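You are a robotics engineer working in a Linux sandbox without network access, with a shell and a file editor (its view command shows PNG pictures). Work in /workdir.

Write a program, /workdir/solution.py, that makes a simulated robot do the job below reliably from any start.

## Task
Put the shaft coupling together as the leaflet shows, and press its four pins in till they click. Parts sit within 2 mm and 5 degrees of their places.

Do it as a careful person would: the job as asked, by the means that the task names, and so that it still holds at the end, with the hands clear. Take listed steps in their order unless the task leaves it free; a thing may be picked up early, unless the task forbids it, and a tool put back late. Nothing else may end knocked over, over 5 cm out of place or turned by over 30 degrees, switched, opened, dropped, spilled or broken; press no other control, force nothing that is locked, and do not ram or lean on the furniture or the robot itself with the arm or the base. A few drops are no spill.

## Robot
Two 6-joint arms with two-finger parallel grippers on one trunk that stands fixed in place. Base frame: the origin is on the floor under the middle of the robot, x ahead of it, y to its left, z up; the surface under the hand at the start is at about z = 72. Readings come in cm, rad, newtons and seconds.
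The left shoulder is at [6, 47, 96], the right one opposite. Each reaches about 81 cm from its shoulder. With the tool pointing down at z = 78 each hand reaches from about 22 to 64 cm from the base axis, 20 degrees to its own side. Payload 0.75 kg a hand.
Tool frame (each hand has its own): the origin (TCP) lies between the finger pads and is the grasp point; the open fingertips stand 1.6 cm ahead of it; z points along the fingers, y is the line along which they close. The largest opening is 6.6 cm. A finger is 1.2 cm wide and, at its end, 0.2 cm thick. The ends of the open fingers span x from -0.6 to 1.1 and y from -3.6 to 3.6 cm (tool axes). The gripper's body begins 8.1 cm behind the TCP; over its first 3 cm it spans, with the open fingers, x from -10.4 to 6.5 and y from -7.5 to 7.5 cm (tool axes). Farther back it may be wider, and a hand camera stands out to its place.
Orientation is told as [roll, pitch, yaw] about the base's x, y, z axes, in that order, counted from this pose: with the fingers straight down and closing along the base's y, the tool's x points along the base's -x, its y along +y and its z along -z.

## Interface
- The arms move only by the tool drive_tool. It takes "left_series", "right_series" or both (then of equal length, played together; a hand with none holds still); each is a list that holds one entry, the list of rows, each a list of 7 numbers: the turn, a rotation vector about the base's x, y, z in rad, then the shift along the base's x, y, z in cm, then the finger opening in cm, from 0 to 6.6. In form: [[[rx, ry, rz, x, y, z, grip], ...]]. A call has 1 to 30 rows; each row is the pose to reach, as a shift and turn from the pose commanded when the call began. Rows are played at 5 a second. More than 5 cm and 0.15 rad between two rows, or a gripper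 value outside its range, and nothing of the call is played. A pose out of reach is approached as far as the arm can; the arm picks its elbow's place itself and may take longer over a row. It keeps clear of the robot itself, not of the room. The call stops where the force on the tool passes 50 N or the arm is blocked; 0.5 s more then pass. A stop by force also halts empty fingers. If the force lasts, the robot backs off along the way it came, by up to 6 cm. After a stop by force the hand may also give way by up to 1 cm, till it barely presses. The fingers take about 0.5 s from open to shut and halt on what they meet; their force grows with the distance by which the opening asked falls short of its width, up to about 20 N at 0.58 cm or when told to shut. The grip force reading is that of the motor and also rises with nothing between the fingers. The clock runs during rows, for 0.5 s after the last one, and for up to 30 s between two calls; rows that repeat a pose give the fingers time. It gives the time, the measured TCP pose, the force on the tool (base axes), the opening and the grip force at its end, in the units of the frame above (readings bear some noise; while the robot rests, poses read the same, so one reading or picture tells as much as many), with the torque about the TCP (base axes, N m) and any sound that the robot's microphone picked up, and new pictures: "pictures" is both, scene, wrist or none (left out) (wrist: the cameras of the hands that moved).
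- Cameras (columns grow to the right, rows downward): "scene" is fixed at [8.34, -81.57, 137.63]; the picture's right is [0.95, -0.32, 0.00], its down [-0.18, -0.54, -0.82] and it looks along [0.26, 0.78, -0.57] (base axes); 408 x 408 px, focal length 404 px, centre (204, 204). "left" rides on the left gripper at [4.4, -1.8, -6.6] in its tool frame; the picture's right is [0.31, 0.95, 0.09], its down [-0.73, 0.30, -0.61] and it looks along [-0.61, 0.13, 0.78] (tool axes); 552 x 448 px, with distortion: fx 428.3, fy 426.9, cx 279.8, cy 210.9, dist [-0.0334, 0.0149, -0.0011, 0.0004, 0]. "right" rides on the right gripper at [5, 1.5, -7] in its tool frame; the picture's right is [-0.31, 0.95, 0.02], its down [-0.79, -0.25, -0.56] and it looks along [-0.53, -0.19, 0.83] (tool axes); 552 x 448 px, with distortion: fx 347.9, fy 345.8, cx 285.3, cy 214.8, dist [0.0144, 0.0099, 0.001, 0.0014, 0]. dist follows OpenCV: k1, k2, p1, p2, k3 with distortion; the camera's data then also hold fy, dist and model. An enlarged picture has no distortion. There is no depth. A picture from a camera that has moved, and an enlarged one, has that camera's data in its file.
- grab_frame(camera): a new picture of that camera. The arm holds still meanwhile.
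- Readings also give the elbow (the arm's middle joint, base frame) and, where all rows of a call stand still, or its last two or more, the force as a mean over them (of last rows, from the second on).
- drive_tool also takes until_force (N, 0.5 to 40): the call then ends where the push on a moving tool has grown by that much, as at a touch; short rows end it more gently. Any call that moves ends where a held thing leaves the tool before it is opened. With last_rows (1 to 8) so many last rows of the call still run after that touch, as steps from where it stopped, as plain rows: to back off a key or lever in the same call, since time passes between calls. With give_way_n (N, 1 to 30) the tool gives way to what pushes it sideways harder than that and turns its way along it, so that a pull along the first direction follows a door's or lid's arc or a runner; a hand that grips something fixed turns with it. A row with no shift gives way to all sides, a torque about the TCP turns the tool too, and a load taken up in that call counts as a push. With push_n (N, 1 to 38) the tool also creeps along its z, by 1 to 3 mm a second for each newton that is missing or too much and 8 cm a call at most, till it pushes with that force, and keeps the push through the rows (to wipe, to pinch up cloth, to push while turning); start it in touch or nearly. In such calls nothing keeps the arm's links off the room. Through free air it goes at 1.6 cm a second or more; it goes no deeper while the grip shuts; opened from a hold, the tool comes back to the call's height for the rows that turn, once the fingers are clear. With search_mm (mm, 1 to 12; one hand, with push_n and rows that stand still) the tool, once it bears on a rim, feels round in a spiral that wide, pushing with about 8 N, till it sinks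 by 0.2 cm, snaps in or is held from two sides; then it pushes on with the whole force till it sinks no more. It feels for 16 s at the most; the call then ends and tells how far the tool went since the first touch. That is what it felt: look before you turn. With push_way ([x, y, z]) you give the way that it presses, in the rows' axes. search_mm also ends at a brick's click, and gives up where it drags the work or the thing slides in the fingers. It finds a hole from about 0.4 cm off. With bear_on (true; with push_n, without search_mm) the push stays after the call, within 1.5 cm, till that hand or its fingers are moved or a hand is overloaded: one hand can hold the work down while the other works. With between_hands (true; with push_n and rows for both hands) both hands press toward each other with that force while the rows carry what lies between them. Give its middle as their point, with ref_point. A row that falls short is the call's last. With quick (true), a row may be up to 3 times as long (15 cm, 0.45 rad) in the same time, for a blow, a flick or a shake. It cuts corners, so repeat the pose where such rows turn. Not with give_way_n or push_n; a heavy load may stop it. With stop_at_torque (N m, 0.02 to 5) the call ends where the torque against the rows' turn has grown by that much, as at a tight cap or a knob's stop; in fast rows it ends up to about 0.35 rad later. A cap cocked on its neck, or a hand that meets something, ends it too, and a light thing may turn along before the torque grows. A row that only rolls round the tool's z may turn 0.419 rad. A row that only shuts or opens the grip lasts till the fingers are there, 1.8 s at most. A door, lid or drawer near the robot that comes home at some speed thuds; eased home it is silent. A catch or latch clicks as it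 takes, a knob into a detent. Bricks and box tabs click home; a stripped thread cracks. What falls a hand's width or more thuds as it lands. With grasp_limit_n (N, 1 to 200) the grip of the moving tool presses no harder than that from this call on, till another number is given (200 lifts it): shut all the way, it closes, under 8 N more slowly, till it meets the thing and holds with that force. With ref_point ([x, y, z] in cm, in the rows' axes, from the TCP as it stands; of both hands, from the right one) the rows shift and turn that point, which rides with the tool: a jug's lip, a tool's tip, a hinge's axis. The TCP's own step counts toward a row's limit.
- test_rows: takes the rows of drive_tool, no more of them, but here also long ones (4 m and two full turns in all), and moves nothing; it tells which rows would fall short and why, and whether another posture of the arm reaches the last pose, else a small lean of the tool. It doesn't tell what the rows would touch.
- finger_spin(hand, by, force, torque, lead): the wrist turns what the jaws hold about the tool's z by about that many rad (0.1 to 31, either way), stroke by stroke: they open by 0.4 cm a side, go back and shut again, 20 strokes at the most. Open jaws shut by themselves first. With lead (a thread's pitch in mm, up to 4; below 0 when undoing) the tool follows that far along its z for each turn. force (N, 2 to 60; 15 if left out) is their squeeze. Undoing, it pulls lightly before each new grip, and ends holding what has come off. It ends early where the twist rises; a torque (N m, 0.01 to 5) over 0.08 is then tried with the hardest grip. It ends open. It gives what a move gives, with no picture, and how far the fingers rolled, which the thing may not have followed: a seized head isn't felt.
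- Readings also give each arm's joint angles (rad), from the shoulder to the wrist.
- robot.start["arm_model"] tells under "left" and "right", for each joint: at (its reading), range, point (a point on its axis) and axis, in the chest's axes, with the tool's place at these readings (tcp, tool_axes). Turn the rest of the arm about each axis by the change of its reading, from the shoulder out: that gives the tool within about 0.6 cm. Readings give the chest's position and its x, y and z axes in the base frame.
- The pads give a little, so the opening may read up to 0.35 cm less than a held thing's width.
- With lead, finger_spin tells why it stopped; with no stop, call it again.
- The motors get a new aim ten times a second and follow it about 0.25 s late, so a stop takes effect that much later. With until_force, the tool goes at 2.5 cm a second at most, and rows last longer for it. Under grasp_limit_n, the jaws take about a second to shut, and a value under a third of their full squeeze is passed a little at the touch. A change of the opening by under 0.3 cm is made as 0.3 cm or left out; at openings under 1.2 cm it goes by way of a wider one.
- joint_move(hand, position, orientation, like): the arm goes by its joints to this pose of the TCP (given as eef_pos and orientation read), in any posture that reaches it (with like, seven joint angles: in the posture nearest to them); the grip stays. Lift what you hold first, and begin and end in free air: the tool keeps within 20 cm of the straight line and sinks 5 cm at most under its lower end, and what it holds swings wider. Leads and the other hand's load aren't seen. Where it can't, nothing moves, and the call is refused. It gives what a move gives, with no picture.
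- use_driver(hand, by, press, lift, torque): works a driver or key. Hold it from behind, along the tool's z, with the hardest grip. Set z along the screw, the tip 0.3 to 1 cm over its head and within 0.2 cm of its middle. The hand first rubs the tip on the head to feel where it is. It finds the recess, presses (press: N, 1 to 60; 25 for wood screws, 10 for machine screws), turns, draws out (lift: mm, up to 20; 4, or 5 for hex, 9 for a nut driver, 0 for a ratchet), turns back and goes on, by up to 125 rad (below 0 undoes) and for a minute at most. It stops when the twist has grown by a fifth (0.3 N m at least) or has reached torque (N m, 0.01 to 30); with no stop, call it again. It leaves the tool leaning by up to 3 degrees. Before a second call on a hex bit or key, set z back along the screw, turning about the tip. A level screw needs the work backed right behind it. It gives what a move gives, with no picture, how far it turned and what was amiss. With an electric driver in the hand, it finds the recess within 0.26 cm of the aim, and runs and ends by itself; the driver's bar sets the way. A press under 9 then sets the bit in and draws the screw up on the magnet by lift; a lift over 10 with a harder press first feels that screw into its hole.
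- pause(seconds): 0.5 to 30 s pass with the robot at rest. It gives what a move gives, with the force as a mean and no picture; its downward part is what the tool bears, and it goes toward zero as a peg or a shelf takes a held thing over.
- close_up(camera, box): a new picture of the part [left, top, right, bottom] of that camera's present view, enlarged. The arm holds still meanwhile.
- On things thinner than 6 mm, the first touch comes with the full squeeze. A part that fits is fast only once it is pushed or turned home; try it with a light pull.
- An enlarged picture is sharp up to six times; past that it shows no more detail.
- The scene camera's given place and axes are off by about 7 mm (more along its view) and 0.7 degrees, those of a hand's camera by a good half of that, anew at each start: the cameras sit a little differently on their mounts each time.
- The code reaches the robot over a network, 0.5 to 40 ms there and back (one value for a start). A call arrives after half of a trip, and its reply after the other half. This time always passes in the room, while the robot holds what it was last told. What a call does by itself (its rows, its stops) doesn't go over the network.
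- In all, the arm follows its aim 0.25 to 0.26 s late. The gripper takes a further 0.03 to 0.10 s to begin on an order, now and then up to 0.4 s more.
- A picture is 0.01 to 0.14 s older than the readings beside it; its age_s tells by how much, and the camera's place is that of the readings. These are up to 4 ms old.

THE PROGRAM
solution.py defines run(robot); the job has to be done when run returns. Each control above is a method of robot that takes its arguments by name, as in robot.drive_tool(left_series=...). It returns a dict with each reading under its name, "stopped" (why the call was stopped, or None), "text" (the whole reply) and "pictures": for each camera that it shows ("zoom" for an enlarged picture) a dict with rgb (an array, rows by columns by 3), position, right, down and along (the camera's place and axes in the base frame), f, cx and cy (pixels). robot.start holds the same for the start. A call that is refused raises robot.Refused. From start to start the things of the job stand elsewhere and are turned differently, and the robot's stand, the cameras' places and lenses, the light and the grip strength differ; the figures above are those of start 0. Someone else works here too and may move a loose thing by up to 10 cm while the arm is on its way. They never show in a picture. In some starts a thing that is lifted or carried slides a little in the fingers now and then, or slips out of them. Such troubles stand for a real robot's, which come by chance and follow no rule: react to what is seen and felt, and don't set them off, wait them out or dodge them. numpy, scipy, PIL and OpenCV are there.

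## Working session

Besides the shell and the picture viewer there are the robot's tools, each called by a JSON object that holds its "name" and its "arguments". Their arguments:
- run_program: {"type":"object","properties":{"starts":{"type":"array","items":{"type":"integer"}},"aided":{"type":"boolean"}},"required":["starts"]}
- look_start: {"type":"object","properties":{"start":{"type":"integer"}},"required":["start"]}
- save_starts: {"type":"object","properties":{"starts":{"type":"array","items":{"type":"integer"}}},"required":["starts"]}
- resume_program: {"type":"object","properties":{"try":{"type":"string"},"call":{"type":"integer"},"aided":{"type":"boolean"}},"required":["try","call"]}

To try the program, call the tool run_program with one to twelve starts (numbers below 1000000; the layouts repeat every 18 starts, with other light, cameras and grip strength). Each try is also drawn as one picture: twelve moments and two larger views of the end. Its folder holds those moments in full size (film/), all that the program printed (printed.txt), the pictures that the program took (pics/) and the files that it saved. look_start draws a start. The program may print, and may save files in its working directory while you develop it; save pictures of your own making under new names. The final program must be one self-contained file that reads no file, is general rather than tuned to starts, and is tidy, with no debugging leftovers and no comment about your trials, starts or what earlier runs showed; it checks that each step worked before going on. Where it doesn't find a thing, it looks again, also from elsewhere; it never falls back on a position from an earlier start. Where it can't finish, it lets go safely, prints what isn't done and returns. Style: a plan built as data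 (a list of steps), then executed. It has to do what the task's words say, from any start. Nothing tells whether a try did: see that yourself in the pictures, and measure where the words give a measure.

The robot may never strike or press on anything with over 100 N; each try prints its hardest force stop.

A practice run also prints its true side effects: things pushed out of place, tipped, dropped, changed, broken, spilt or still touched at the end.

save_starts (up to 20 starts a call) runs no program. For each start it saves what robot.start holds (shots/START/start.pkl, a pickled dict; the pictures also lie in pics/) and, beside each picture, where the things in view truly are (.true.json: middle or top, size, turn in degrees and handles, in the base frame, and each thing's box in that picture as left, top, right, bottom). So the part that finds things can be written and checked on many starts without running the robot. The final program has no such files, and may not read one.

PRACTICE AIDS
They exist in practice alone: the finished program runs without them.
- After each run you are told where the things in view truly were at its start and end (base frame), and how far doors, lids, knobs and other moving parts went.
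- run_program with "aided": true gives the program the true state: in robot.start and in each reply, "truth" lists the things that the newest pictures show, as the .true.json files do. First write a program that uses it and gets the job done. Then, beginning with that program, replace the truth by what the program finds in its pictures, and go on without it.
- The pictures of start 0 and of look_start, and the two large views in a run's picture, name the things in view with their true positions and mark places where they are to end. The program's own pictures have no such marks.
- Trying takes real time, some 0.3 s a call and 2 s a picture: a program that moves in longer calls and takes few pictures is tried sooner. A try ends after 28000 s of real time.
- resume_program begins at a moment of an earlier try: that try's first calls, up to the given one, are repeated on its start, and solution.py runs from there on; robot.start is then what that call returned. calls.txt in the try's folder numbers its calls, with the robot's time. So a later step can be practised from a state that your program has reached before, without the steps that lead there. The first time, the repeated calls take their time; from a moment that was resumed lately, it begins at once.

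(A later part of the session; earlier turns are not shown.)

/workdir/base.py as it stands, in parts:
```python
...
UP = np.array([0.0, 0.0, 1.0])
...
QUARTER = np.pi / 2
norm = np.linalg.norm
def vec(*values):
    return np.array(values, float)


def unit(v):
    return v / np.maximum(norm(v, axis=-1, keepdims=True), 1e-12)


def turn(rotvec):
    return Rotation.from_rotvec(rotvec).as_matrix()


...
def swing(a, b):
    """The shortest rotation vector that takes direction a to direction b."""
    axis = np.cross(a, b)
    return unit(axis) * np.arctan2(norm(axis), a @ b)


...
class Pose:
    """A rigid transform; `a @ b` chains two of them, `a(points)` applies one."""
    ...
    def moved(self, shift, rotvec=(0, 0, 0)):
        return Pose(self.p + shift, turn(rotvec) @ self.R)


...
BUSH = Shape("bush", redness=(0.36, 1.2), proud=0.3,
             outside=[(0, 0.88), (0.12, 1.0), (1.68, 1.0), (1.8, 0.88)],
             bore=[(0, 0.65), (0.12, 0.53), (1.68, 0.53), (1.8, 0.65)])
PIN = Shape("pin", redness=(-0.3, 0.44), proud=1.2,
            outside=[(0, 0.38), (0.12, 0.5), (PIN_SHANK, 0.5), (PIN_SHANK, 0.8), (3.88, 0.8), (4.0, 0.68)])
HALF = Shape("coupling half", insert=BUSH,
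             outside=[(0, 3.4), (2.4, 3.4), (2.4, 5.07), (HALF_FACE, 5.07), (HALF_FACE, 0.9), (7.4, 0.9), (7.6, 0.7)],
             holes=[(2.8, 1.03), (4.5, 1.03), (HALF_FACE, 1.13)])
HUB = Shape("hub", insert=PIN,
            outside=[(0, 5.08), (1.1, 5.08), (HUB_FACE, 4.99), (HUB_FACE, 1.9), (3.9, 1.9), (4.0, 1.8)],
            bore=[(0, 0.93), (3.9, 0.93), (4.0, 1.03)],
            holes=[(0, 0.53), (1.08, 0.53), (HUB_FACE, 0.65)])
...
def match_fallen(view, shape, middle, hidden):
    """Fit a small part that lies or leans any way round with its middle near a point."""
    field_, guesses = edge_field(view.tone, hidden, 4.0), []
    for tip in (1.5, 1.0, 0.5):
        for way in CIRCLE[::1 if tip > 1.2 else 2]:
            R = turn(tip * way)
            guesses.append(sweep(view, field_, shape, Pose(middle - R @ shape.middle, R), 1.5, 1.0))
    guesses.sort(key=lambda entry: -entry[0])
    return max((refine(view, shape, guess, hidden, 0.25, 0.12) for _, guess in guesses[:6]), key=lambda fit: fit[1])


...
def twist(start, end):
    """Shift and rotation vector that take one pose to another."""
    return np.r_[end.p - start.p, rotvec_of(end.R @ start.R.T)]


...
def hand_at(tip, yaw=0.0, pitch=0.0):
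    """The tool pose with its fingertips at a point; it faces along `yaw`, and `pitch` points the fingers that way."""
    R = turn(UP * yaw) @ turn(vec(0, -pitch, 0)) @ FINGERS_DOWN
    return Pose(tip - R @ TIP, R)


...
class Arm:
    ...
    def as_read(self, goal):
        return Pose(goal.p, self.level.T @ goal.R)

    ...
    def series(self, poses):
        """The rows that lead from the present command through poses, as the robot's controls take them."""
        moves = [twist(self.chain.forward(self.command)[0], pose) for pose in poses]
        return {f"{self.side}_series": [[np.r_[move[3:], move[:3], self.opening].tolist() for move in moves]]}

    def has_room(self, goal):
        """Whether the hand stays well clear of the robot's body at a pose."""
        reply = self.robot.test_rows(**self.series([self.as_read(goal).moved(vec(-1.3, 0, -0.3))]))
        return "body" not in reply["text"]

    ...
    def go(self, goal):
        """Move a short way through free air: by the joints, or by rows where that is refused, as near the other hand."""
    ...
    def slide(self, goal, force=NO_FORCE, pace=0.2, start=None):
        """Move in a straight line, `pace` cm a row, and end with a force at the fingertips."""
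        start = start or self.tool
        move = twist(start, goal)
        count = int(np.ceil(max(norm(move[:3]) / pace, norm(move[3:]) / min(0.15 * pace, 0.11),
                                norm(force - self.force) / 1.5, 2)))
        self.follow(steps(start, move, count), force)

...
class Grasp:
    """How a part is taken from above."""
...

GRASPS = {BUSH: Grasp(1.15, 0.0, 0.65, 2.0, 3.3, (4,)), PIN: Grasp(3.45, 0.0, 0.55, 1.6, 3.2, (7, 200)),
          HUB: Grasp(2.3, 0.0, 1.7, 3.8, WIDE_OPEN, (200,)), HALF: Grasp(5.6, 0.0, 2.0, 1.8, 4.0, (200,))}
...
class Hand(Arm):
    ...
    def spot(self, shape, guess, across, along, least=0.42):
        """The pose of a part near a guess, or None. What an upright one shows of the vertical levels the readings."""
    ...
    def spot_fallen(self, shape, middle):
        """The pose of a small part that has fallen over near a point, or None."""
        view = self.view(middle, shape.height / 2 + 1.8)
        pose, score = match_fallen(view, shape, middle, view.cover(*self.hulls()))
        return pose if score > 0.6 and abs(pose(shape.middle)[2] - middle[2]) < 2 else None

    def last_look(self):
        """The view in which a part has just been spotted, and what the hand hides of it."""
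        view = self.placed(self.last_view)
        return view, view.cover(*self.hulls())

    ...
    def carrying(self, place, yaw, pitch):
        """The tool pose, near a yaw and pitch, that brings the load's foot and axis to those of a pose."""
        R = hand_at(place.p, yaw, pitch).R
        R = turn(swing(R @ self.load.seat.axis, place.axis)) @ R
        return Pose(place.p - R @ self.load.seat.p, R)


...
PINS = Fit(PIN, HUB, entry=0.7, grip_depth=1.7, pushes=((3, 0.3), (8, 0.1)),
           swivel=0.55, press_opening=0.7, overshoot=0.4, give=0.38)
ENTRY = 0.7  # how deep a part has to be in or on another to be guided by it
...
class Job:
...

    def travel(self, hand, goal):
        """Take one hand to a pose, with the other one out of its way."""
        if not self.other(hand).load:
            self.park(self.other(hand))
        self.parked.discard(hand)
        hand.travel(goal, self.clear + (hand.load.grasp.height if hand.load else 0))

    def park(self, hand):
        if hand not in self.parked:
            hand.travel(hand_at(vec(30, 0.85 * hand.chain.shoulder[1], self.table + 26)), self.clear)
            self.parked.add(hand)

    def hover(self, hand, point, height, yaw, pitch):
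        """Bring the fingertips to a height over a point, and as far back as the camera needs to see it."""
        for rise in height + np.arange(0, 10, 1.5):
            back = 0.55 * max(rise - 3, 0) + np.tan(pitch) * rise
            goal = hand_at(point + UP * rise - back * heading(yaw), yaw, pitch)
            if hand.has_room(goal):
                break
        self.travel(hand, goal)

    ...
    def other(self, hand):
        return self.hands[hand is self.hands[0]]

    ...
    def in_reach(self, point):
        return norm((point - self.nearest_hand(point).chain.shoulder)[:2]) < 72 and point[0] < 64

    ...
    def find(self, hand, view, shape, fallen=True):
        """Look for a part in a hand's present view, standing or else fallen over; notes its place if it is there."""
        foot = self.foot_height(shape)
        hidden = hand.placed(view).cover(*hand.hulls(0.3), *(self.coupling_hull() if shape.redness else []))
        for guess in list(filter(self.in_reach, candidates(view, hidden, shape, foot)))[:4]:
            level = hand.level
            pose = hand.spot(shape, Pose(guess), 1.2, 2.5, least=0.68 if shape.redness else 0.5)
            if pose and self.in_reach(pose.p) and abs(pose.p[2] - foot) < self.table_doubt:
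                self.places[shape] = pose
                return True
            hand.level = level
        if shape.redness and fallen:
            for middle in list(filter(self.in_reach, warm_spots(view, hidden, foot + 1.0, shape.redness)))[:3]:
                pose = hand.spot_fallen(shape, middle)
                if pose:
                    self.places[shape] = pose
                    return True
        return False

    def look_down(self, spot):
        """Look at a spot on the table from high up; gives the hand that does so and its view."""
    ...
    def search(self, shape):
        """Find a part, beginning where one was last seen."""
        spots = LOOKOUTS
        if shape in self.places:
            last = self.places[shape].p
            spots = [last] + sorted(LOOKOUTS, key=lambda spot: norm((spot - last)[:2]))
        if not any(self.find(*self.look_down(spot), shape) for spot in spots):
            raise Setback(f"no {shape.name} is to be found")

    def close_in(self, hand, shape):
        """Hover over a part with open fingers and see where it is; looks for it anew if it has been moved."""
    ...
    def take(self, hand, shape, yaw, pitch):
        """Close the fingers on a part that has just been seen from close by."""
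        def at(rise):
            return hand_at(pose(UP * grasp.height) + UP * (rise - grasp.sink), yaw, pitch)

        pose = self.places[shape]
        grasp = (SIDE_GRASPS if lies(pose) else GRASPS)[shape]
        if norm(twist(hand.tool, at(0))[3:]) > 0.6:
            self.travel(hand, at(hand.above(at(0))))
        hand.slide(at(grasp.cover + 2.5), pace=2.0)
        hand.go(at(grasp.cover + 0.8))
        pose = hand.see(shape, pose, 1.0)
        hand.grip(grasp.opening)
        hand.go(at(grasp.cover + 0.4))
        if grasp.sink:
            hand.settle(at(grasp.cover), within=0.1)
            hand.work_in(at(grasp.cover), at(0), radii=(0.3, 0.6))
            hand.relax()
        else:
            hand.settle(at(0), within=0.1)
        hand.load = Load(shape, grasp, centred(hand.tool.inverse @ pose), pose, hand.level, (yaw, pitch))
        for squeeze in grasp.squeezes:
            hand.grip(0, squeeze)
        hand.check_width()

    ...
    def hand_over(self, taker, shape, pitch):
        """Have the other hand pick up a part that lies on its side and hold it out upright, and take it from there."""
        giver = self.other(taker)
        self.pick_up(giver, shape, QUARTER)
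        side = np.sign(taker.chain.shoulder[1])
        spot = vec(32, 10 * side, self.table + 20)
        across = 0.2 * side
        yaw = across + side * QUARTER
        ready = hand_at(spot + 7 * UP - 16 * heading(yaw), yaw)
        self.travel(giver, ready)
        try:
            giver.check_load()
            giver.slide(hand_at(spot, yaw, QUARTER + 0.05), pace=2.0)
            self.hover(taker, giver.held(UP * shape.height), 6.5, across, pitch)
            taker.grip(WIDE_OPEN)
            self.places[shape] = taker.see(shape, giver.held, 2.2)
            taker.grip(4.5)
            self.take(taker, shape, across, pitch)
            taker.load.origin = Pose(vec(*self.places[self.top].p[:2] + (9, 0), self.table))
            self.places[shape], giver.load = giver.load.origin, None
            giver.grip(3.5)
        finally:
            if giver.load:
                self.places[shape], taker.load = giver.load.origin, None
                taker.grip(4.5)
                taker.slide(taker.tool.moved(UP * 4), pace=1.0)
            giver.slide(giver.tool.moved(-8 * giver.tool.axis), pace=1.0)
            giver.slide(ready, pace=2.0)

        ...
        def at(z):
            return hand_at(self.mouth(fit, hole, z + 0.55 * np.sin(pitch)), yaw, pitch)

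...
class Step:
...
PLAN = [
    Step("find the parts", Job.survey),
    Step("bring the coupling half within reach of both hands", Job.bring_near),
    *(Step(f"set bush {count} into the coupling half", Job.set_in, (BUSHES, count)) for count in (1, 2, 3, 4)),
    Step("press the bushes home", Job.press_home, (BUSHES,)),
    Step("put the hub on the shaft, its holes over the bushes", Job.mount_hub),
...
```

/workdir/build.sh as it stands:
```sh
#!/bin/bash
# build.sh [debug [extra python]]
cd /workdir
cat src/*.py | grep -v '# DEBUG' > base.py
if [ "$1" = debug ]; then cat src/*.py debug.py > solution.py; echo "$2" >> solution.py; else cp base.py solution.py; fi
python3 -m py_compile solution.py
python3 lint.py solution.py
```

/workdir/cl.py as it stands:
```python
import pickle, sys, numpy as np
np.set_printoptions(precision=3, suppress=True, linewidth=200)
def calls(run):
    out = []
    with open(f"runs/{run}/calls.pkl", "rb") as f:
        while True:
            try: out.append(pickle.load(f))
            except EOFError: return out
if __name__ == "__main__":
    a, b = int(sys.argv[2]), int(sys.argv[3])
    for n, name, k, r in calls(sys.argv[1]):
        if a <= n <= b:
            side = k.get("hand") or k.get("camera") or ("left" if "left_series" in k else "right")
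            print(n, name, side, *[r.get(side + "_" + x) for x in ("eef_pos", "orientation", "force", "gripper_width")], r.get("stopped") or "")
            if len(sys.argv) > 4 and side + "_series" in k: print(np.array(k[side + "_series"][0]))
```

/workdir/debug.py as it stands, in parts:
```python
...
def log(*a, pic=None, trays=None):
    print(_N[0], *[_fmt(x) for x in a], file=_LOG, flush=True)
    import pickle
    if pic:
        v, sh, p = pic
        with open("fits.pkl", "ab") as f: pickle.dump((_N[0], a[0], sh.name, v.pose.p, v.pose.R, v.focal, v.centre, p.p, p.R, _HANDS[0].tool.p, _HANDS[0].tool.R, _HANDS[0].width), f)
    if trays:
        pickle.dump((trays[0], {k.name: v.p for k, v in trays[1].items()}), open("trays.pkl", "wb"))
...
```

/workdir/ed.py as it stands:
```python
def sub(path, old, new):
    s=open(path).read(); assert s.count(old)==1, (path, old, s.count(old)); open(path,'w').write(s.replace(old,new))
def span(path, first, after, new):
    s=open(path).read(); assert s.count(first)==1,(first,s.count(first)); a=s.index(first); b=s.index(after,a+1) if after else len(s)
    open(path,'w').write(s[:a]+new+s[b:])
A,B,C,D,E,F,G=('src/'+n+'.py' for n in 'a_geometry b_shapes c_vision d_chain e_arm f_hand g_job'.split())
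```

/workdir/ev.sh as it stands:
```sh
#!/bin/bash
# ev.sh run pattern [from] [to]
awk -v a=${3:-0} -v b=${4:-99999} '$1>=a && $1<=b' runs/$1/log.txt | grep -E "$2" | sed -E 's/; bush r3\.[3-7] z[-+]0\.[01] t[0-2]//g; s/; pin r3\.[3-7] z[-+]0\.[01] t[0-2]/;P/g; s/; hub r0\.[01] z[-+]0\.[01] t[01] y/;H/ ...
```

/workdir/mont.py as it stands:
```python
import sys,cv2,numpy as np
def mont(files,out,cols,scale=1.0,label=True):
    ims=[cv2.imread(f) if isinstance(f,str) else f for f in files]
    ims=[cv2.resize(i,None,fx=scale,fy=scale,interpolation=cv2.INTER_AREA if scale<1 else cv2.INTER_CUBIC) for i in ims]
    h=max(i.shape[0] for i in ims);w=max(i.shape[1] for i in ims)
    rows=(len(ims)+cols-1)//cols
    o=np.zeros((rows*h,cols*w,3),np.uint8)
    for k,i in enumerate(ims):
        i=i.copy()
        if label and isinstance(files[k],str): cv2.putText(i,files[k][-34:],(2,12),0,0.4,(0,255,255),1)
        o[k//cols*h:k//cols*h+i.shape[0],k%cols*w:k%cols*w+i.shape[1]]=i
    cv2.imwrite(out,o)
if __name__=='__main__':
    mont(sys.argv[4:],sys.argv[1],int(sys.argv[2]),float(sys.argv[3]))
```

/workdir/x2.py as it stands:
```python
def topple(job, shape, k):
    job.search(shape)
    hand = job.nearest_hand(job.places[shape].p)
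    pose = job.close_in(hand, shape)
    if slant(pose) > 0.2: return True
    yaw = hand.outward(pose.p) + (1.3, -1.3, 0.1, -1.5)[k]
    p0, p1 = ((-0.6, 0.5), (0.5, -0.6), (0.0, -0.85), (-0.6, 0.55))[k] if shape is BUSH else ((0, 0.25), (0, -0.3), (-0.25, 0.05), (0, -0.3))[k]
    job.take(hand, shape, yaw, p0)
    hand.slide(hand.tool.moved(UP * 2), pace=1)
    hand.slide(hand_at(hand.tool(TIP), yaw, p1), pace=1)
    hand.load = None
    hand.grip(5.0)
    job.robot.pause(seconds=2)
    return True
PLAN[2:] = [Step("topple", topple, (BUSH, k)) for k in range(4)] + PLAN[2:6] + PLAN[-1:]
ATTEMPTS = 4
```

```bash
cd /workdir && python3 - <<'E'
from cl import calls
import collections,re,glob
c=collections.Counter()
for run in glob.glob('runs/045*'):
    for n,name,k,r in calls(run[5:]):
        if name=='test_rows': c[re.sub(r'[0-9.]+|left|right| hand would fall short','',r['text'])]+=1
        if name=='drive_tool':
            for l in r['text'].split('\n'):
                if 'short' in l: c['DRIVE '+re.sub(r'[0-9.]+|left|right','',l)]+=1
for k,v in c.most_common(): print(v,k[:200])
E
du -sh runs; df -h /workdir | tail -1
```

```text
805 every row is in reach
239 : row  (row : the arm would meet the robot's body; short by  cm and  rad; no clear posture reaches the last pose from here; it does with the tool turned by [-, , ] rad about the base axes)
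155 : row  (row : the arm would meet the robot's body; short by  cm and  rad; no clear posture reaches the last pose from here)
63 : row  (row : the arm would meet the robot's body; short by  cm and  rad; no clear posture reaches the last pose from here; it does with the tool turned by [-, , -] rad about the base axes)
59 : row  (row : the arm would meet the robot's body; short by  cm and  rad; another posture of the arm reaches the last pose)
42 : row  (row : the arm would meet the robot's body; short by  cm and  rad; no clear posture reaches the last pose from here; it does with the tool turned by [, , ] rad about the base axes)
14 : row  (row : the arm would meet the robot's body; short by  cm and  rad; no clear posture reaches the last pose from here; it does with the tool turned by [, , -] rad about the base axes)
9 : row  (row : the arm would meet the other arm; short by  cm and  rad; no clear posture reaches the last pose from here)
6 : row  (row : the arm would meet the other arm; short by  cm and  rad; no clear posture reaches the last pose from here; it does with the tool turned by [-, -, -] rad about the base axes)
6 : row  (row : the arm would meet the other arm; short by  cm and  rad; no clear posture reaches the last pose from here; it does with the tool turned by [, -, ] rad about the base axes)
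5 : row  (row : the arm would meet the other arm; short by  cm and  rad; no clear posture reaches the last pose from here; it does with the tool turned by [-, -, ] rad about the base axes)
3 DRIVE  hand out of reach, approached as far as the arm can: row  (row : joint  at its end ( is at the shoulder); short by  cm and  rad)
2 : row  (row : the arm would meet the other arm; short by  cm and  rad; no clear posture reaches the last pose from here; it does with the tool turned by [, , ] rad about the base axes)
1 : row  (row : the arm would meet the other arm; short by  cm and  rad; no clear posture reaches the last pose from here; it does with the tool turned by [, -, -] rad about the base axes)
1 : row  (row : the arm would meet the other arm; short by  cm and  rad; no clear posture reaches the last pose from here; it does with the tool turned by [-, , ] rad about the base axes)
1 : row  (row : joint  at its end ( is at the shoulder); short by  cm and  rad; another posture of the arm reaches the last pose)
1 DRIVE  hand out of reach, approached as far as the arm can: row  (row : the arm would meet the other arm; short by  cm and  rad)
1 : row  (row : the arm would meet the other arm; short by  cm and  rad; another posture of the arm reaches the last pose)
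3.2G	runs
/dev/vda        252G  4.6G   77G   6% /
```

```bash
cd /workdir && python3 - <<'E'
from ed import *
sub(F,"PIN: Grasp(3.45, 0.0, 0.55,","PIN: Grasp(3.1, 0.0, 0.9,")
sub(G,"swivel=0.55,","swivel=0.42,")
sub(F,'''    def last_look(self):''','''    def is_solid(self, shape, pose):
        """Whether a part is in the same place when seen from aside, as one that is printed on the leaflet is not."""
        here, level = self.tool, self.level
        sight = unit(here(self.lens.pose.p) - pose.p)
        aside = vec(0, np.copysign(0.3, 0.65 * self.chain.shoulder[1] - here.p[1]), 0)
        self.slide(Pose(pose.p, turn(swing(sight, sight + aside))) @ here.moved(-pose.p), pace=2.5)
        again = self.spot(shape, pose, 1.0, 1.5, least=0.58)
        log("solid", again is not None)  # DEBUG
        self.level = level
        self.slide(here, pace=2.5)
        return again is not None

    def last_look(self):''')
sub(F,"abs(pose(shape.middle)[2] - middle[2]) < 2 else","abs(pose(shape.middle)[2] - middle[2]) < 1.7 else")
sub(G,'''            if pose and self.in_reach(pose.p) and abs(pose.p[2] - foot) < self.table_doubt:
                self.places[shape] = pose
                return True
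''','''            if pose and self.in_reach(pose.p) and abs(pose.p[2] - foot) < self.table_doubt:
                if shape.insert or hand.is_solid(shape, pose):
                    self.places[shape] = pose
                    return True
''')
sub(G,'''                if pose:
                    self.places[shape] = pose
                    return True
        return False
''','''                if pose and hand.is_solid(shape, pose):
                    self.places[shape] = pose
                    return True
        return False
''')
sub(G,'''        """Find a part, beginning where one was last seen."""''','''        """Find a part, beginning where one was last seen, and there with those that stand."""''')
sub(G,'''        if not any(self.find(*self.look_down(spot), shape) for spot in spots):
''','''        looks = [(spot, False) for spot in spots[:4]] + [(spot, True) for spot in spots]
        if not any(self.find(*self.look_down(spot), shape, fallen) for spot, fallen in looks):
''')
sub(G,'''    def travel(self, hand, goal):
        """Take one hand to a pose, with the other one out of its way."""
        if not self.other(hand).load:
            self.park(self.other(hand))
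        self.parked.discard(hand)
''','''    def make_way(self, hand):
        """Take the other hand out of a hand's way, unless it holds something out to it."""
        if not self.other(hand).load:
            self.park(self.other(hand))
        self.parked.discard(hand)

    def travel(self, hand, goal):
        self.make_way(hand)
''')
sub(G,'''        for rise in height + np.arange(0, 10, 1.5):
''','''        self.make_way(hand)
        for rise in height + np.arange(0, 10, 1.5):
''')
sub(G,'''        if norm(twist(hand.tool, at(0))[3:]) > 0.6:
''','''        if norm(twist(hand.tool, at(0))[3:]) > 0.15:
''')
sub(E,'''        """Whether the hand stays well clear of the robot's body at a pose."""
        reply = self.robot.test_rows(**self.series([self.as_read(goal).moved(vec(-1.3, 0, -0.3))]))
''','''        """Whether the hand stays well clear of the robot's body as it comes down to a pose."""
        way = [self.as_read(goal).moved(shift) for shift in (vec(0, 0, 8), vec(-1.3, 0, -0.3))]
        reply = self.robot.test_rows(**self.series(map(self.chain.within_reach, way)))
''')
from cl import calls
import glob
for run in glob.glob('runs/045*'):
    for n,name,k,r in calls(run[5:]):
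        if name=='drive_tool':
            for l in r['text'].split('\n'):
                if 'short' in l: print(run[5:],n,l[50:])
E
./build.sh debug; for s in 133 135 136; do echo == $s; ./ev.sh 045_start$s "fallen|SETB|given|hub on" | sed -E 's/ T [0-9].*//' | cut -c1-100; done; ./ev.sh 045_start127 "hub (on|turn|short)"
```

```text
045_start139 680 arm can: row 18 (row 18: joint 2 at its end (1 is at the shoulder); short by 0.1 cm and 0.052 rad)
045_start139 710 arm can: row 16 (row 16: joint 2 at its end (1 is at the shoulder); short by 0.1 cm and 0.052 rad)
045_start139 741 arm can: row 12 (row 12: joint 2 at its end (1 is at the shoulder); short by 0.3 cm and 0.052 rad)
045_start133 671 arm can: row 15 (row 15: the arm would meet the other arm; short by 0.4 cm and 0.07 rad)
== 133
396 ===== put the hub on the shaft, its holes over the bushes
442 hub on half [-0.03 0.15 4.86] 0.21
606 SETBACK stopped in row 5 (right hand): the held thing left the tool; the commanded pose is now t
617 fallen pin 0.72 [32.06 -26.44 72.71] off [-0.06 0.11 -0.45] axis [-0.61 0.79 0.09]
632 fallen pin 0.71 [32.12 -26.49 72.71] off [-0.05 0.12 -0.46] axis [-0.61 0.79 0.09]
655 given [0.87 0.8 1.55 2.11 1.15 -2.51] [32.09 9.5 90.4] [0.01 -0.04 1.]
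== 135
329 ===== put the hub on the shaft, its holes over the bushes
374 hub on half [-0.02 0.06 4.91] -0.02
526 fallen pin 0.45 [48.24 -27.13 70.13] off [0.47 -0.17 -0.77] axis [-0.48 0.12 0.87]
527 fallen pin 0.77 [62.58 -47.35 71.64] off [-0.27 0.18 0.2] axis [-0.64 0.41 0.65]
553 SETBACK the pin is not in the fingers
== 136
441 ===== put the hub on the shaft, its holes over the bushes
486 hub on half [-0.01 0.15 4.97] -4.73
502 hub on half [-0.02 0.16 4.95] -0.26
531 SETBACK stopped in row 8 (right hand): the held thing left the tool; the commanded pose is now t
589 fallen pin 0.65 [29.15 -25.04 72.17] off [0.3 -0.02 0.57] axis [-0.19 -0.36 0.91]
658 SETBACK stopped in row 6 (right hand): the held thing left the tool; the commanded pose is now t
348 ===== put the hub on the shaft, its holes over the bushes
388 hub turn -0.05 T 35.6,-0.1/145/0; hub r0.1 z+0.6 t0 y0
389 hub short -0.04 T 35.6,-0.1/145/0;H0
393 hub on half [-0.04 0.1 4.88] -7.83 T 35.7,0.0/144/0;H-7
402 hub turn -8.05 T 35.7,0.0/144/0; hub r0.1 z+0.4 t0 y-7
404 hub turn 0.15 T 35.7,0.0/144/0; hub r0.1 z+0.3 t0 y1
405 hub short -0.00 T 35.7,0.0/144/0;H1
409 hub on half [-0.05 0.13 4.9] 0.38 T 35.7,0.0/144/0;H1
```

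```bash
cd /workdir && sed '/^PLAN/,$d' x2.py > x6.py && cat >> x6.py <<'E'
def adopt(job):
    for h in job.hands: h.go(h.tool)
    for spot in (vec(35, 4, 0), vec(35, -4, 0)):
        hand, view = job.look_down(spot)
    c = vec(*[t for t in job.robot.grab_frame(camera="right")["truth"] if t["name"] == "coupling hub"][0]["centre"])
    job.table, job.table_doubt, job.top = c[2] - 6.85, 1.3, HUB
    job.places[HUB] = Pose(c - 2 * UP); job.places[HALF] = Pose(c - 6.85 * UP)
    for h in job.hands:
        job.close_in(h, HUB); h.level_doubt = 0.065
    return True
PLAN[:] = [Step("adopt", adopt)] + [Step("topple", topple, (PIN, k)) for k in range(2)] + PLAN[10:]
ATTEMPTS = 6
E
./build.sh debug "$(cat x6.py)"; for s in 129 139 135; do grep "===== set pin 3" runs/045_start$s/log.txt | head -1; done
```

```text
554 ===== set pin 3 into the hub
573 ===== set pin 3 into the hub
468 ===== set pin 3 into the hub
```

{"name": "resume_program", "arguments": {"try": "045_start129", "call": 554, "aided": true}}

```text
start 129: the program ran to its end; ended at 1702 s after 1171 calls; force stops 0; side effects: none; picture: runs/047_start129/film.png
truly, at the start (base frame, cm): coupling half middle [31.8, -9.3, 75.9], turned 25.0 degrees; coupling hub middle [41.2, 9.4, 74.4], turned -23.0 degrees; rubber bush middle [33.7, 21.9, 73.3], turned 150.0 degrees; rubber bush middle [31.0, 18.0, 73.3], turned 114.0 degrees; rubber bush middle [30.0, 12.4, 73.3], turned 82.0 degrees; rubber bush middle [28.2, 4.9, 73.3], turned -136.0 degrees; coupling pin middle [31.0, -24.6, 74.4], turned -150.0 degrees; coupling pin middle [28.5, -36.3, 74.4], turned -71.0 degrees; coupling pin middle [38.5, -25.8, 74.4], turned -93.0 degrees; coupling pin middle [38.5, -32.8, 74.4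], turned -30.0 degrees; coupling bush tray middle [36.2, 12.5, 72.7], turned -102.0 degrees; flapped carton near flap middle [59.2, -4.5, 83.9], turned to 165.4 degrees (shut 0.0, open 186.0); coupling pin tray middle [33.7, -30.0, 73.0], turned -93.0 degrees; steel sleeve middle [62.3, 28.4, 79.0], turned 103.0 degrees; steel sleeve middle [64.6, 26.9, 79.6], turned 50.0 degrees; shaft coupling leaflet middle [57.9, -36.9, 85.3], turned -93.0 degrees
truly, at the end (base frame, cm): coupling half middle [29.7, -3.9, 75.9], turned 21.0 degrees; coupling hub middle [29.7, -3.9, 78.9], turned -69.0 degrees; coupling pin middle [28.3, -7.1, 78.4], turned -128.0 degrees; coupling pin middle [32.9, -5.3, 78.4], turned -99.0 degrees; coupling pin middle [39.4, -27.6, 74.0], turned -165.0 degrees; coupling pin middle [31.1, -0.7, 78.4], turned 6.0 degrees; coupling pin tray middle [33.7, -30.1, 73.0], turned -93.0 degrees; shaft coupling leaflet middle [57.9, -36.9, 85.3], turned -93.0 degrees; coupling bush tray middle [36.2, 12.5, 72.7], turned -102.0 degrees; steel sleeve middle [62.3, 28.4, 79.0], turned 103.0 degrees; steel sleeve middle [64.6, 26.9, 79.6], turned 50.0 degrees; steel sleeve middle [53.2, 68.4, 73.2], turned -79.0 degrees
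truly, parts that move: flapped carton near flap turns from 0 (shut) to 186 (open) degrees: 165.4 at the start, 165.4 to 165.4 on the way, 165.4 at the end; flapped carton right flap turns from 0 (shut) to 178 (open) degrees: 156.8 at the start, 156.8 to 156.8 on the way, 156.8 at the end; flapped carton left flap turns from 0 (shut) to 130 (open) degrees: 126.4 at the start, 126.4 to 126.4 on the way, 126.4 at the end
set pin 3 into the hub: stopped in row 5 (right hand): the held thing left the tool; the commanded pose is now the measured one
set pin 4 into the hub: no pin is to be found
set pin 4 into the hub: no pin is to be found
set pin 4 into the hub: no pin is to be found
set pin 4 into the hub: no pin is to be found
set pin 4 into the hub: no pin is to be found
set pin 4 into the hub: no pin is to be found
Not done: set pin 4 into the hub; press the pins in till they click
T half[29.7, -3.9, 75.9]/21/0; hub r0.0 z-0.1 t0 y0; bush r3.6 z-0.1 t0; bush r3.5 z-0.1 t0; bush r3.5 z-0.1 t0; bush r3.5 z-0.1 t0; pin r3.5 z+1.0 t1; pin r3.5 z+1.0 t1; pin r3.5 z+1.0 t2
calls 1169 real 1299 cpu 333
```

```bash
cd /workdir; ./ev.sh 047_start129 "=====|fallen|SETB|given|solid|took|inserted" | sed -E 's/ T [0-9].*//; s/ off .*//' | cut -c1-70 | tr '\n' '|'
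```

```text
2 ===== adopt|30 ===== topple|50 solid True|66 took pin 1.47 [0.22 0. 4.71] [-0. 0. -1.]|70 ===== topple|80 solid True|96 took pin 1.47 [0.29 0. 4.74] [-0. -0. -1.]|100 ===== set pin 3 into the hub|144 fallen pin 0.48 [39.89 -27.76 70.]|145 fallen pin 0.72 [31.29 -25.84 72.66]|147 solid True|148 ===== set pin 3 into the hub|190 fallen pin 0.67 [31.45 -26.03 72.53]|192 solid True|211 took pin 0.90 [1.63 -0. 1.39] [-1. -0. -0.04]|214 SETBACK stopped in row 5 (right hand): the held thing left the too|214 ===== set pin 3 into the hub|256 fallen pin 0.52 [40.15 -27.74 70.03]|257 fallen pin 0.65 [35.88 -24.67 72.34]|259 solid True|277 took pin 0.90 [1.85 -0. 1.16] [-1. 0. 0.01]|282 given [0.87 0.77 1.56 2.05 1.08 -2.46] [31.88 9.79 90.47] [0.02 -0|296 took pin 1.47 [0.31 0. 4.74] [-0. -0. -1.]|316 inserted -1.71|319 ===== set pin 4 into the hub|361 fallen pin 0.49 [39.7 -27.81 70.22]|362 fallen pin 0.49 [53.91 -23.13 76.07]|363 fallen pin 0.44 [52.99 -40.42 73.18]|371 fallen pin 0.52 [40.06 -28.41 69.62]|372 fallen pin 0.49 [58.98 -24.32 71.55]|373 fallen pin 0.48 [62.51 -29.38 69.17]|378 fallen pin 0.51 [40.84 -28.58 69.59]|386 fallen pin 0.75 [52.18 -50.47 69.54]|387 fallen pin 0.73 [52.32 -56.83 68.67]|388 fallen pin 0.33 [51. -38.22 73.8]|396 fallen pin 0.48 [58.79 -24.3 71.95]|397 fallen pin 0.51 [62.45 -29.38 69.03]|398 fallen pin 0.51 [63.91 -25.46 69.94]|404 fallen pin 0.46 [39.71 -26.91 70.53]|405 fallen pin 0.83 [52.51 -50.23 70.48]|407 solid False|416 fallen pin 0.40 [59.97 -44.83 72.68]|417 fallen pin 0.36 [51.84 -38.07 73.03]|418 fallen pin 0.76 [52.16 -50.27 69.56]|425 fallen pin 0.41 [61.93 -28.23 70.19]|434 fallen pin 0.46 [41.43 -32.73 70.87]|463 SETBACK no pin is to be found|463 ===== set pin 4 into the hub|503 fallen pin 0.51 [39.58 -27.8 70.19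]|504 fallen pin 0.46 [53.63 -23.04 75.93]|505 fallen pin 0.43 [52.95 -40.35 73.23]|513 fallen pin 0.54 [39.96 -28.44 69.68]|514 fallen pin 0.53 [53.7 -23.24 76.33]|515 fallen pin 0.45 [62.44 -29.4 69.39]|520 fallen pin 0.51 [40.88 -28.6 69.62]|528 fallen pin 0.75 [52.2 -50.43 69.57]|529 fallen pin 0.73 [52.42 -56.82 68.6]|530 fallen pin 0.33 [51.4 -38.22 73.46]|538 fallen pin 0.50 [58.26 -24.5 72.21]|539 fallen pin 0.51 [61.8 -29.38 69.64]|540 fallen pin 0.51 [64.4 -25.96 69.29]|546 fallen pin 0.48 [38.84 -26.58 71.83]|547 fallen pin 0.83 [53.31 -49.96 71.41]|549 solid False|558 fallen pin 0.40 [59.86 -44.85 72.63]|559 fallen pin 0.35 [51.55 -38.09 73.29]|560 fallen pin 0.76 [52.23 -50.35 69.34]|566 fallen pin 0.41 [61.86 -28.12 70.21]|575 fallen pin 0.44 [41.56 -32.74 70.98]|604 SETBACK no pin is to be found|604 ===== set pin 4 into the hub|644 fallen pin 0.52 [39.6 -27.81 70.22]|645 fallen pin 0.51 [54.04 -23.13 75.55]|646 fallen pin 0.44 [52.7 -40.35 73.44]|654 fallen pin 0.53 [39.92 -28.36 69.81]|655 fallen pin 0.49 [58.2 -24.16 72.5]|656 fallen pin 0.48 [62.37 -29.17 69.48]|661 fallen pin 0.51 [40.85 -28.61 69.58]|669 fallen pin 0.74 [52.23 -50.5 69.6]|670 fallen pin 0.73 [52.44 -56.9 68.64]|671 fallen pin 0.35 [54.48 -38.8 71.37]|679 fallen pin 0.51 [58.41 -24.25 72.55]|680 fallen pin 0.46 [62.35 -29.22 69.61]|681 fallen pin 0.51 [64.04 -25.59 70.33]|687 fallen pin 0.46 [38.86 -26.66 71.86]|688 fallen pin 0.87 [53.21 -50.29 71.7]|690 solid False|699 fallen pin 0.45 [59.89 -44.82 71.88]|700 fallen pin 0.42 [52.26 -38.07 73.12]|701 fallen pin 0.76 [51.88 -50.28 70.25]|703 solid False|711 fallen pin 0.40 [58.27 -28.55 72.28]|719 fallen pin 0.45 [41.59 -32.84 71.]|748 SETBACK no pin is to be found|748 ===== set pin 4 into the hub|788 fallen pin 0.52 [39.61 -27.82 70.19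]|789 fallen pin 0.48 [53.95 -23.07 76.3]|790 fallen pin 0.41 [52.68 -40.51 73.57]|798 fallen pin 0.52 [40.02 -28.41 69.53]|799 fallen pin 0.46 [58.64 -24.34 72.06]|800 fallen pin 0.50 [62.43 -29.29 69.41]|805 fallen pin 0.52 [40.91 -28.59 69.58]|813 fallen pin 0.75 [52.16 -50.4 69.6]|814 fallen pin 0.73 [52.41 -56.81 68.59]|815 fallen pin 0.36 [54.45 -38.73 71.34]|823 fallen pin 0.48 [58.25 -24.4 72.32]|824 fallen pin 0.49 [61.97 -29.42 69.47]|825 fallen pin 0.50 [63.52 -25.65 70.25]|831 fallen pin 0.35 [38.46 -26.75 72.72]|832 fallen pin 0.88 [52.77 -49.8 72.31]|834 solid False|843 fallen pin 0.42 [59.66 -41.48 71.37]|844 fallen pin 0.33 [51.69 -38.97 73.18]|845 fallen pin 0.76 [52.05 -50.3 69.65]|850 fallen pin 0.42 [61.45 -28.64 70.34]|858 fallen pin 0.44 [41.52 -32.77 70.99]|887 SETBACK no pin is to be found|887 ===== set pin 4 into the hub|927 fallen pin 0.51 [39.62 -27.79 70.21]|928 fallen pin 0.47 [53.9 -23.07 76.08]|929 fallen pin 0.44 [52.99 -40.38 73.25]|937 fallen pin 0.52 [40.03 -28.44 69.5]|938 fallen pin 0.54 [53.8 -26.19 75.85]|939 fallen pin 0.47 [62.37 -29.35 69.21]|944 fallen pin 0.52 [40.87 -28.6 69.61]|952 fallen pin 0.74 [52.36 -50.71 69.63]|953 fallen pin 0.72 [52.24 -56.74 68.89]|954 fallen pin 0.40 [52.22 -38.74 72.92]|962 fallen pin 0.51 [58.44 -24.3 72.49]|963 fallen pin 0.51 [62.16 -29.15 69.79]|964 fallen pin 0.51 [64.32 -25.48 70.07]|970 fallen pin 0.48 [38.86 -26.68 71.82]|971 fallen pin 0.88 [52.91 -50.2 71.91]|973 solid False|982 fallen pin 0.41 [60. -44.86 72.62]|983 fallen pin 0.33 [51.7 -38.1 73.22]|984 fallen pin 0.76 [52.14 -50.29 69.57]|990 fallen pin 0.42 [62.22 -28.42 69.84]|998 fallen pin 0.48 [41.08 -32.86 68.66]|1027 SETBACK no pin is to be found|1027 ===== set pin 4 into the hub|1067 fallen pin 0.51 [39.61 -27.8 70.23]|1068 fallen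 pin 0.53 [54. -23.11 75.59]|1069 fallen pin 0.44 [52.98 -40.49 73.23]|1077 fallen pin 0.53 [39.98 -28.43 69.66]|1078 fallen pin 0.47 [59.14 -24.37 71.41]|1079 fallen pin 0.48 [62.7 -29.46 69.14]|1084 fallen pin 0.53 [40.84 -28.64 69.59]|1092 fallen pin 0.75 [52.47 -50.92 69.36]|1093 fallen pin 0.73 [52.42 -56.91 68.65]|1094 fallen pin 0.40 [52.24 -38.81 72.96]|1102 fallen pin 0.48 [58.52 -24.26 72.35]|1103 fallen pin 0.47 [61.92 -29.2 70.07]|1104 fallen pin 0.52 [64.51 -25.61 69.87]|1110 fallen pin 0.47 [39.69 -26.96 70.53]|1111 fallen pin 0.85 [52.68 -50.36 70.25]|1113 solid False|1122 fallen pin 0.40 [60.14 -44.93 72.42]|1123 fallen pin 0.75 [52. -50.28 69.64]|1124 fallen pin 0.36 [51.99 -38.57 72.69]|1130 fallen pin 0.43 [62.1 -28.37 69.75]|1138 fallen pin 0.43 [40.76 -32.07 69.21]|1167 SETBACK no pin is to be found|1167 ===== take the hands away|
```

```bash
cd /workdir && export OMP_NUM_THREADS=1 && cat ov.py | head -30; ./ev.sh 047_start129 "spot pin" 319 378 | cut -c1-90 | head -14; python3 - <<'E'
from cl import calls
for n,name,k,r in calls('047_start129'):
    if n==361: print([t for t in r['truth'] if t['name']=='coupling pin' and t['centre'][0]>38])
E
python3 ov.py 047_start129 4 0.6 361 371 378 404
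```

```text
"""ov.py RUN cols scale call... : overlays of fits"""
import sys
from t11 import *
from mont import mont
SH={s.name:s for s in (HALF,HUB,BUSH,PIN)}
def overlay(run,rec):
    v=load_view(run,rec); im=v.rgb[...,::-1].copy()
    for sh,pose,col in ((SH[rec[2]],Pose(rec[7],rec[8]),(0,255,0)),(Fingers(rec[11]),Pose(rec[9],rec[10]),(0,0,255))):
        _,px,_=outline(v,sh,pose,9)
        for x,y in px[v.shows(px)]: cv2.circle(im,(int(round(x)),int(round(y))),1,col,-1)
    cv2.putText(im,f"{rec[0]} {rec[1]} {rec[2]}",(2,14),0,0.5,(0,255,255),1)
    return im
if __name__=='__main__':
    run=sys.argv[1]; calls=list(map(int,sys.argv[4:]))
    mont([overlay(run,r) for r in fits(run) if r[0] in calls],'v/ov.png',int(sys.argv[2]),float(sys.argv[3]))
332 spot pin 0.24 [39.94 -29.75 69.83] off [1.28 -0.99 -2.62] lean [-3.32 6.18]
333 spot pin 0.43 [51.5 -39.06 75.1] off [-3.02 1.32 2.65] lean [5.54 -5.21]
334 spot pin 0.34 [55.14 -27.14 73.31] off [-1.04 0.24 0.86] lean [-0.1 2.57]
335 spot pin 0.39 [54.97 -35.61 74.07] off [-2.26 0.32 1.62] lean [6.9 -6.77]
339 spot pin 0.28 [40.04 -29.72 68.45] off [1.29 -1.17 -4.] lean [1.44 1.52]
340 spot pin 0.41 [53.06 -24.63 74.34] off [-1.3 0.71 1.89] lean [-3.67 -0.68]
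341 spot pin 0.42 [59.67 -28.96 68.72] off [3.31 -1.07 -3.73] lean [4.01 1.49]
342 spot pin 0.34 [55.09 -22.18 73.15] off [-0.86 0.18 0.7] lean [-1.26 2.05]
346 spot pin 0.27 [39.76 -29.07 70.13] off [1.04 -0.37 -2.32] lean [-3.84 5.27]
350 spot pin 0.48 [50.01 -49.72 70.19] off [1.47 -1.25 -2.26] lean [11.89 9.69]
351 spot pin 0.37 [49.86 -54.95 69.53] off [1.62 -1.45 -2.92] lean [6.09 6.58]
352 spot pin 0.41 [50.7 -38.15 75.14] off [-2.95 0.49 2.69] lean [-1.54 -4.57]
353 spot pin 0.20 [37.75 -30.29 73.48] off [-0.72 -0.49 1.03] lean [-0.99 0.66]
357 spot pin 0.21 [39.69 -30.05 69.9] off [1.02 -1.37 -2.55] lean [3.12 1.82]
[{'name': 'coupling pin', 'centre': [39.4, -27.6, 74.0], 'size': [1.6, 1.6, 4.0], 'yaw': -165.0, 'tilt': 118, 'foot_top_z': [72.1, 76.0]}]Traceback (most recent call last):
  File "/workdir/ov.py", line 15, in <module>
    mont([overlay(run,r) for r in fits(run) if r[0] in calls],'v/ov.png',int(sys.argv[2]),float(sys.argv[3]))
          ~~~~~~~^^^^^^^
  File "/workdir/ov.py", line 7, in overlay
    v=load_view(run,rec); im=v.rgb[...,::-1].copy()
  File "/workdir/t11.py", line 21, in load_view
    f=pic_of(run,rec[0]); d=json.load(open(f[:-4]+'.json')); d['rgb']=np.array(Image.open(f).convert('RGB'))
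  File "/workdir/t11.py", line 17, in pic_of
    assert len(calls)==len(files),(len(calls),len(files))
           ^^^^^^^^^^^^^^^^^^^^^^
AssertionError: (719, 619)
```

View /workdir/v/ov.png

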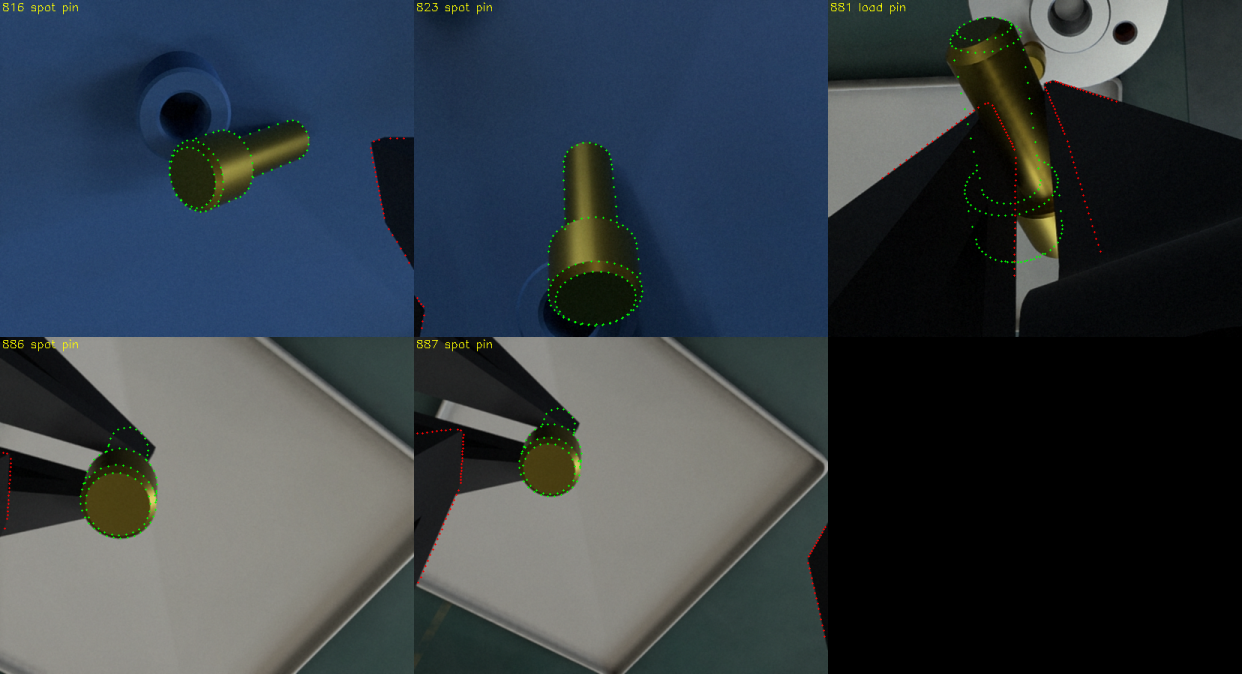

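```bash
cd /workdir && python3 - <<'E'
from ed import *
sub(C,"for tip in (1.5, 1.0, 0.5):","for tip in (0.5, 1.0, 1.5) if shape is BUSH else (0.5, 1.0, 1.5, 2.0):")
sub(G,"giver.slide(hand_at(spot, yaw, QUARTER + 0.05), pace=2.0)","giver.slide(giver.carrying(Pose(spot), yaw, QUARTER), pace=2.0)")
sub(G,"spot = vec(32, 10 * side, self.table + 20)","spot = vec(32, 10 * side, self.table + 19.5)")
E
sed -i 's/^PLAN\[:\] = .*/PLAN[:] = [Step("adopt", adopt)] + PLAN[11:]/; s/^ATTEMPTS = 6/ATTEMPTS = 4/' x6.py; ./build.sh debug "$(cat x6.py)"
```

```text
(no output)
```

{"name": "resume_program", "arguments": {"try": "047_start129", "call": 873, "aided": true}}

```text
start 129: the program crashed; ended at 1010 s after 28 calls; force stops 0; side effects: none; picture: runs/048_start129/film.png
truly, at the start (base frame, cm): coupling half middle [31.8, -9.3, 75.9], turned 25.0 degrees; coupling hub middle [41.2, 9.4, 74.4], turned -23.0 degrees; rubber bush middle [33.7, 21.9, 73.3], turned 150.0 degrees; rubber bush middle [31.0, 18.0, 73.3], turned 114.0 degrees; rubber bush middle [30.0, 12.4, 73.3], turned 82.0 degrees; rubber bush middle [28.2, 4.9, 73.3], turned -136.0 degrees; coupling pin middle [31.0, -24.6, 74.4], turned -150.0 degrees; coupling pin middle [28.5, -36.3, 74.4], turned -71.0 degrees; coupling pin middle [38.5, -25.8, 74.4], turned -93.0 degrees; coupling pin middle [38.5, -32.8, 74.4], turned -30.0 degrees; coupling bush tray middle [36.2, 12.5, 72.7], turned -102.0 degrees; flapped carton near flap middle [59.2, -4.5, 83.9], turned to 165.4 degrees (shut 0.0, open 186.0); coupling pin tray middle [33.7, -30.0, 73.0], turned -93.0 degrees; steel sleeve middle [62.3, 28.4, 79.0], turned 103.0 degrees; steel sleeve middle [64.6, 26.9, 79.6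], turned 50.0 degrees; shaft coupling leaflet middle [57.9, -36.9, 85.3], turned -93.0 degrees
truly, at the end (base frame, cm): coupling half middle [29.7, -3.8, 75.9], turned 21.0 degrees; coupling hub middle [29.7, -3.8, 78.9], turned -69.0 degrees; rubber bush middle [28.2, -7.0, 76.0], turned 94.0 degrees; rubber bush middle [26.5, -2.3, 76.0], turned -145.0 degrees; coupling pin middle [24.4, -25.5, 73.2], turned -91.0 degrees; coupling pin middle [32.9, -5.2, 78.4], turned -101.0 degrees; coupling pin middle [39.4, -27.6, 74.0], turned -165.0 degrees; coupling pin middle [31.1, -0.6, 78.4], turned 5.0 degrees; coupling bush tray middle [36.2, 12.5, 72.7], turned -102.0 degrees; coupling pin tray middle [33.7, -30.1, 73.0], turned -93.0 degrees; flapped carton near flap middle [59.2, -4.5, 83.9], turned to 165.4 degrees (shut 0.0, open 186.0)
truly, parts that move: flapped carton near flap turns from 0 (shut) to 186 (open) degrees: 165.4 at the start, 165.4 to 165.4 on the way, 165.4 at the end; flapped carton right flap turns from 0 (shut) to 178 (open) degrees: 156.8 at the start, 156.8 to 156.8 on the way, 156.8 at the end; flapped carton left flap turns from 0 (shut) to 130 (open) degrees: 126.4 at the start, 126.4 to 126.4 on the way, 126.4 at the end
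Traceback (most recent call last):
  File "solution.py", line 1582, in run
    _run(_Counted(robot)); print(true_state(_HANDS[0].state)); print("calls", _N[0], "real", round(time.time() - t), "cpu", round(time.process_time()))
    ~~~~^^^^^^^^^^^^^^^^^
  File "solution.py", line 1529, in run
    if not job.carry_out(step):
           ~~~~~~~~~~~~~^^^^^^
  File "solution.py", line 1499, in carry_out
    if step.action(self, *step.arguments):
       ~~~~~~~~~~~^^^^^^^^^^^^^^^^^^^^^^^
  File "solution.py", line 1430, in set_in
    hand = self.fetcher(fit.part)
  File "solution.py", line 1425, in fetcher
    hand = self.nearest_hand(self.places[shape].p)
                             ~~~~~~~~~~~^^^^^^^
KeyError: <<run_path>.Shape object at 0x7fa654445d10>
```

```bash
cd /workdir; ./ev.sh 048_start129 "=====|fallen|SETB|given|solid|took|inserted|stance|load|work in|pressed" | sed -E 's/ T [0-9].*//; s/ off .*//' | cut -c1-70 | head -40 | tr '\n' '|'
```

```text
2 ===== adopt|28 ===== set pin 4 into the hub|
```

```bash
cd /workdir && sed -i 's/^PLAN\[:\] = .*/PLAN[:] = [Step("adopt", adopt)] + PLAN[10:]/; s/^    job.places\[HUB\] = /    job.places[PIN] = Pose(vec(35, -28, 72.5)); job.places[HUB] = /' x6.py; ./build.sh debug "$(cat x6.py)"
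```

```text
(no output)
```

{"name": "resume_program", "arguments": {"try": "047_start129", "call": 873, "aided": true}}

```text
start 129: the program ran to its end; ended at 2002 s after 932 calls; force stops 0; side effects: none; picture: runs/049_start129/film.png
truly, at the start (base frame, cm): coupling half middle [31.8, -9.3, 75.9], turned 25.0 degrees; coupling hub middle [41.2, 9.4, 74.4], turned -23.0 degrees; rubber bush middle [33.7, 21.9, 73.3], turned 150.0 degrees; rubber bush middle [31.0, 18.0, 73.3], turned 114.0 degrees; rubber bush middle [30.0, 12.4, 73.3], turned 82.0 degrees; rubber bush middle [28.2, 4.9, 73.3], turned -136.0 degrees; coupling pin middle [31.0, -24.6, 74.4], turned -150.0 degrees; coupling pin middle [28.5, -36.3, 74.4], turned -71.0 degrees; coupling pin middle [38.5, -25.8, 74.4], turned -93.0 degrees; coupling pin middle [38.5, -32.8, 74.4], turned -30.0 degrees; coupling bush tray middle [36.2, 12.5, 72.7], turned -102.0 degrees; flapped carton near flap middle [59.2, -4.5, 83.9], turned to 165.4 degrees (shut 0.0, open 186.0); coupling pin tray middle [33.7, -30.0, 73.0], turned -93.0 degrees; steel sleeve middle [62.3, 28.4, 79.0], turned 103.0 degrees; steel sleeve middle [64.6, 26.9, 79.6], turned 50.0 degrees; shaft coupling leaflet middle [57.9, -36.9, 85.3], turned -93.0 degrees
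truly, at the end (base frame, cm): coupling half middle [29.7, -4.0, 75.9], turned 21.0 degrees; coupling hub middle [29.7, -4.0, 78.9], turned -69.0 degrees; coupling pin middle [26.8, -26.2, 74.4], turned -80.0 degrees; coupling pin middle [32.9, -5.4, 78.4], turned -100.0 degrees; coupling pin middle [28.2, -7.2, 78.5], turned -35.0 degrees; coupling pin middle [31.1, -0.8, 78.4], turned 5.0 degrees; coupling pin tray middle [33.7, -30.1, 73.0], turned -93.0 degrees; shaft coupling leaflet middle [57.9, -36.9, 85.3], turned -93.0 degrees; coupling bush tray middle [36.2, 12.5, 72.7], turned -102.0 degrees; steel sleeve middle [62.3, 28.4, 79.0], turned 103.0 degrees; steel sleeve middle [64.6, 26.9, 79.6], turned 50.0 degrees; steel sleeve middle [53.2, 68.4, 73.2], turned -79.0 degrees
truly, parts that move: flapped carton near flap turns from 0 (shut) to 186 (open) degrees: 165.4 at the start, 165.4 to 165.4 on the way, 165.4 at the end; flapped carton right flap turns from 0 (shut) to 178 (open) degrees: 156.8 at the start, 156.8 to 156.8 on the way, 156.8 at the end; flapped carton left flap turns from 0 (shut) to 130 (open) degrees: 126.4 at the start, 126.4 to 126.4 on the way, 126.4 at the end
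set pin 3 into the hub: the pin is not in the fingers
set pin 3 into the hub: the pin is not in the fingers
set pin 4 into the hub: the pin is not in the fingers
set pin 4 into the hub: no pin is to be found
set pin 4 into the hub: no pin is to be found
set pin 4 into the hub: no pin is to be found
Not done: set pin 4 into the hub; press the pins in till they click
T half[29.7, -4.0, 75.9]/21/0; hub r0.0 z-0.1 t0 y0; pin r3.5 z+1.0 t1; pin r3.5 z+1.0 t3
calls 926 real 1295 cpu 284
```

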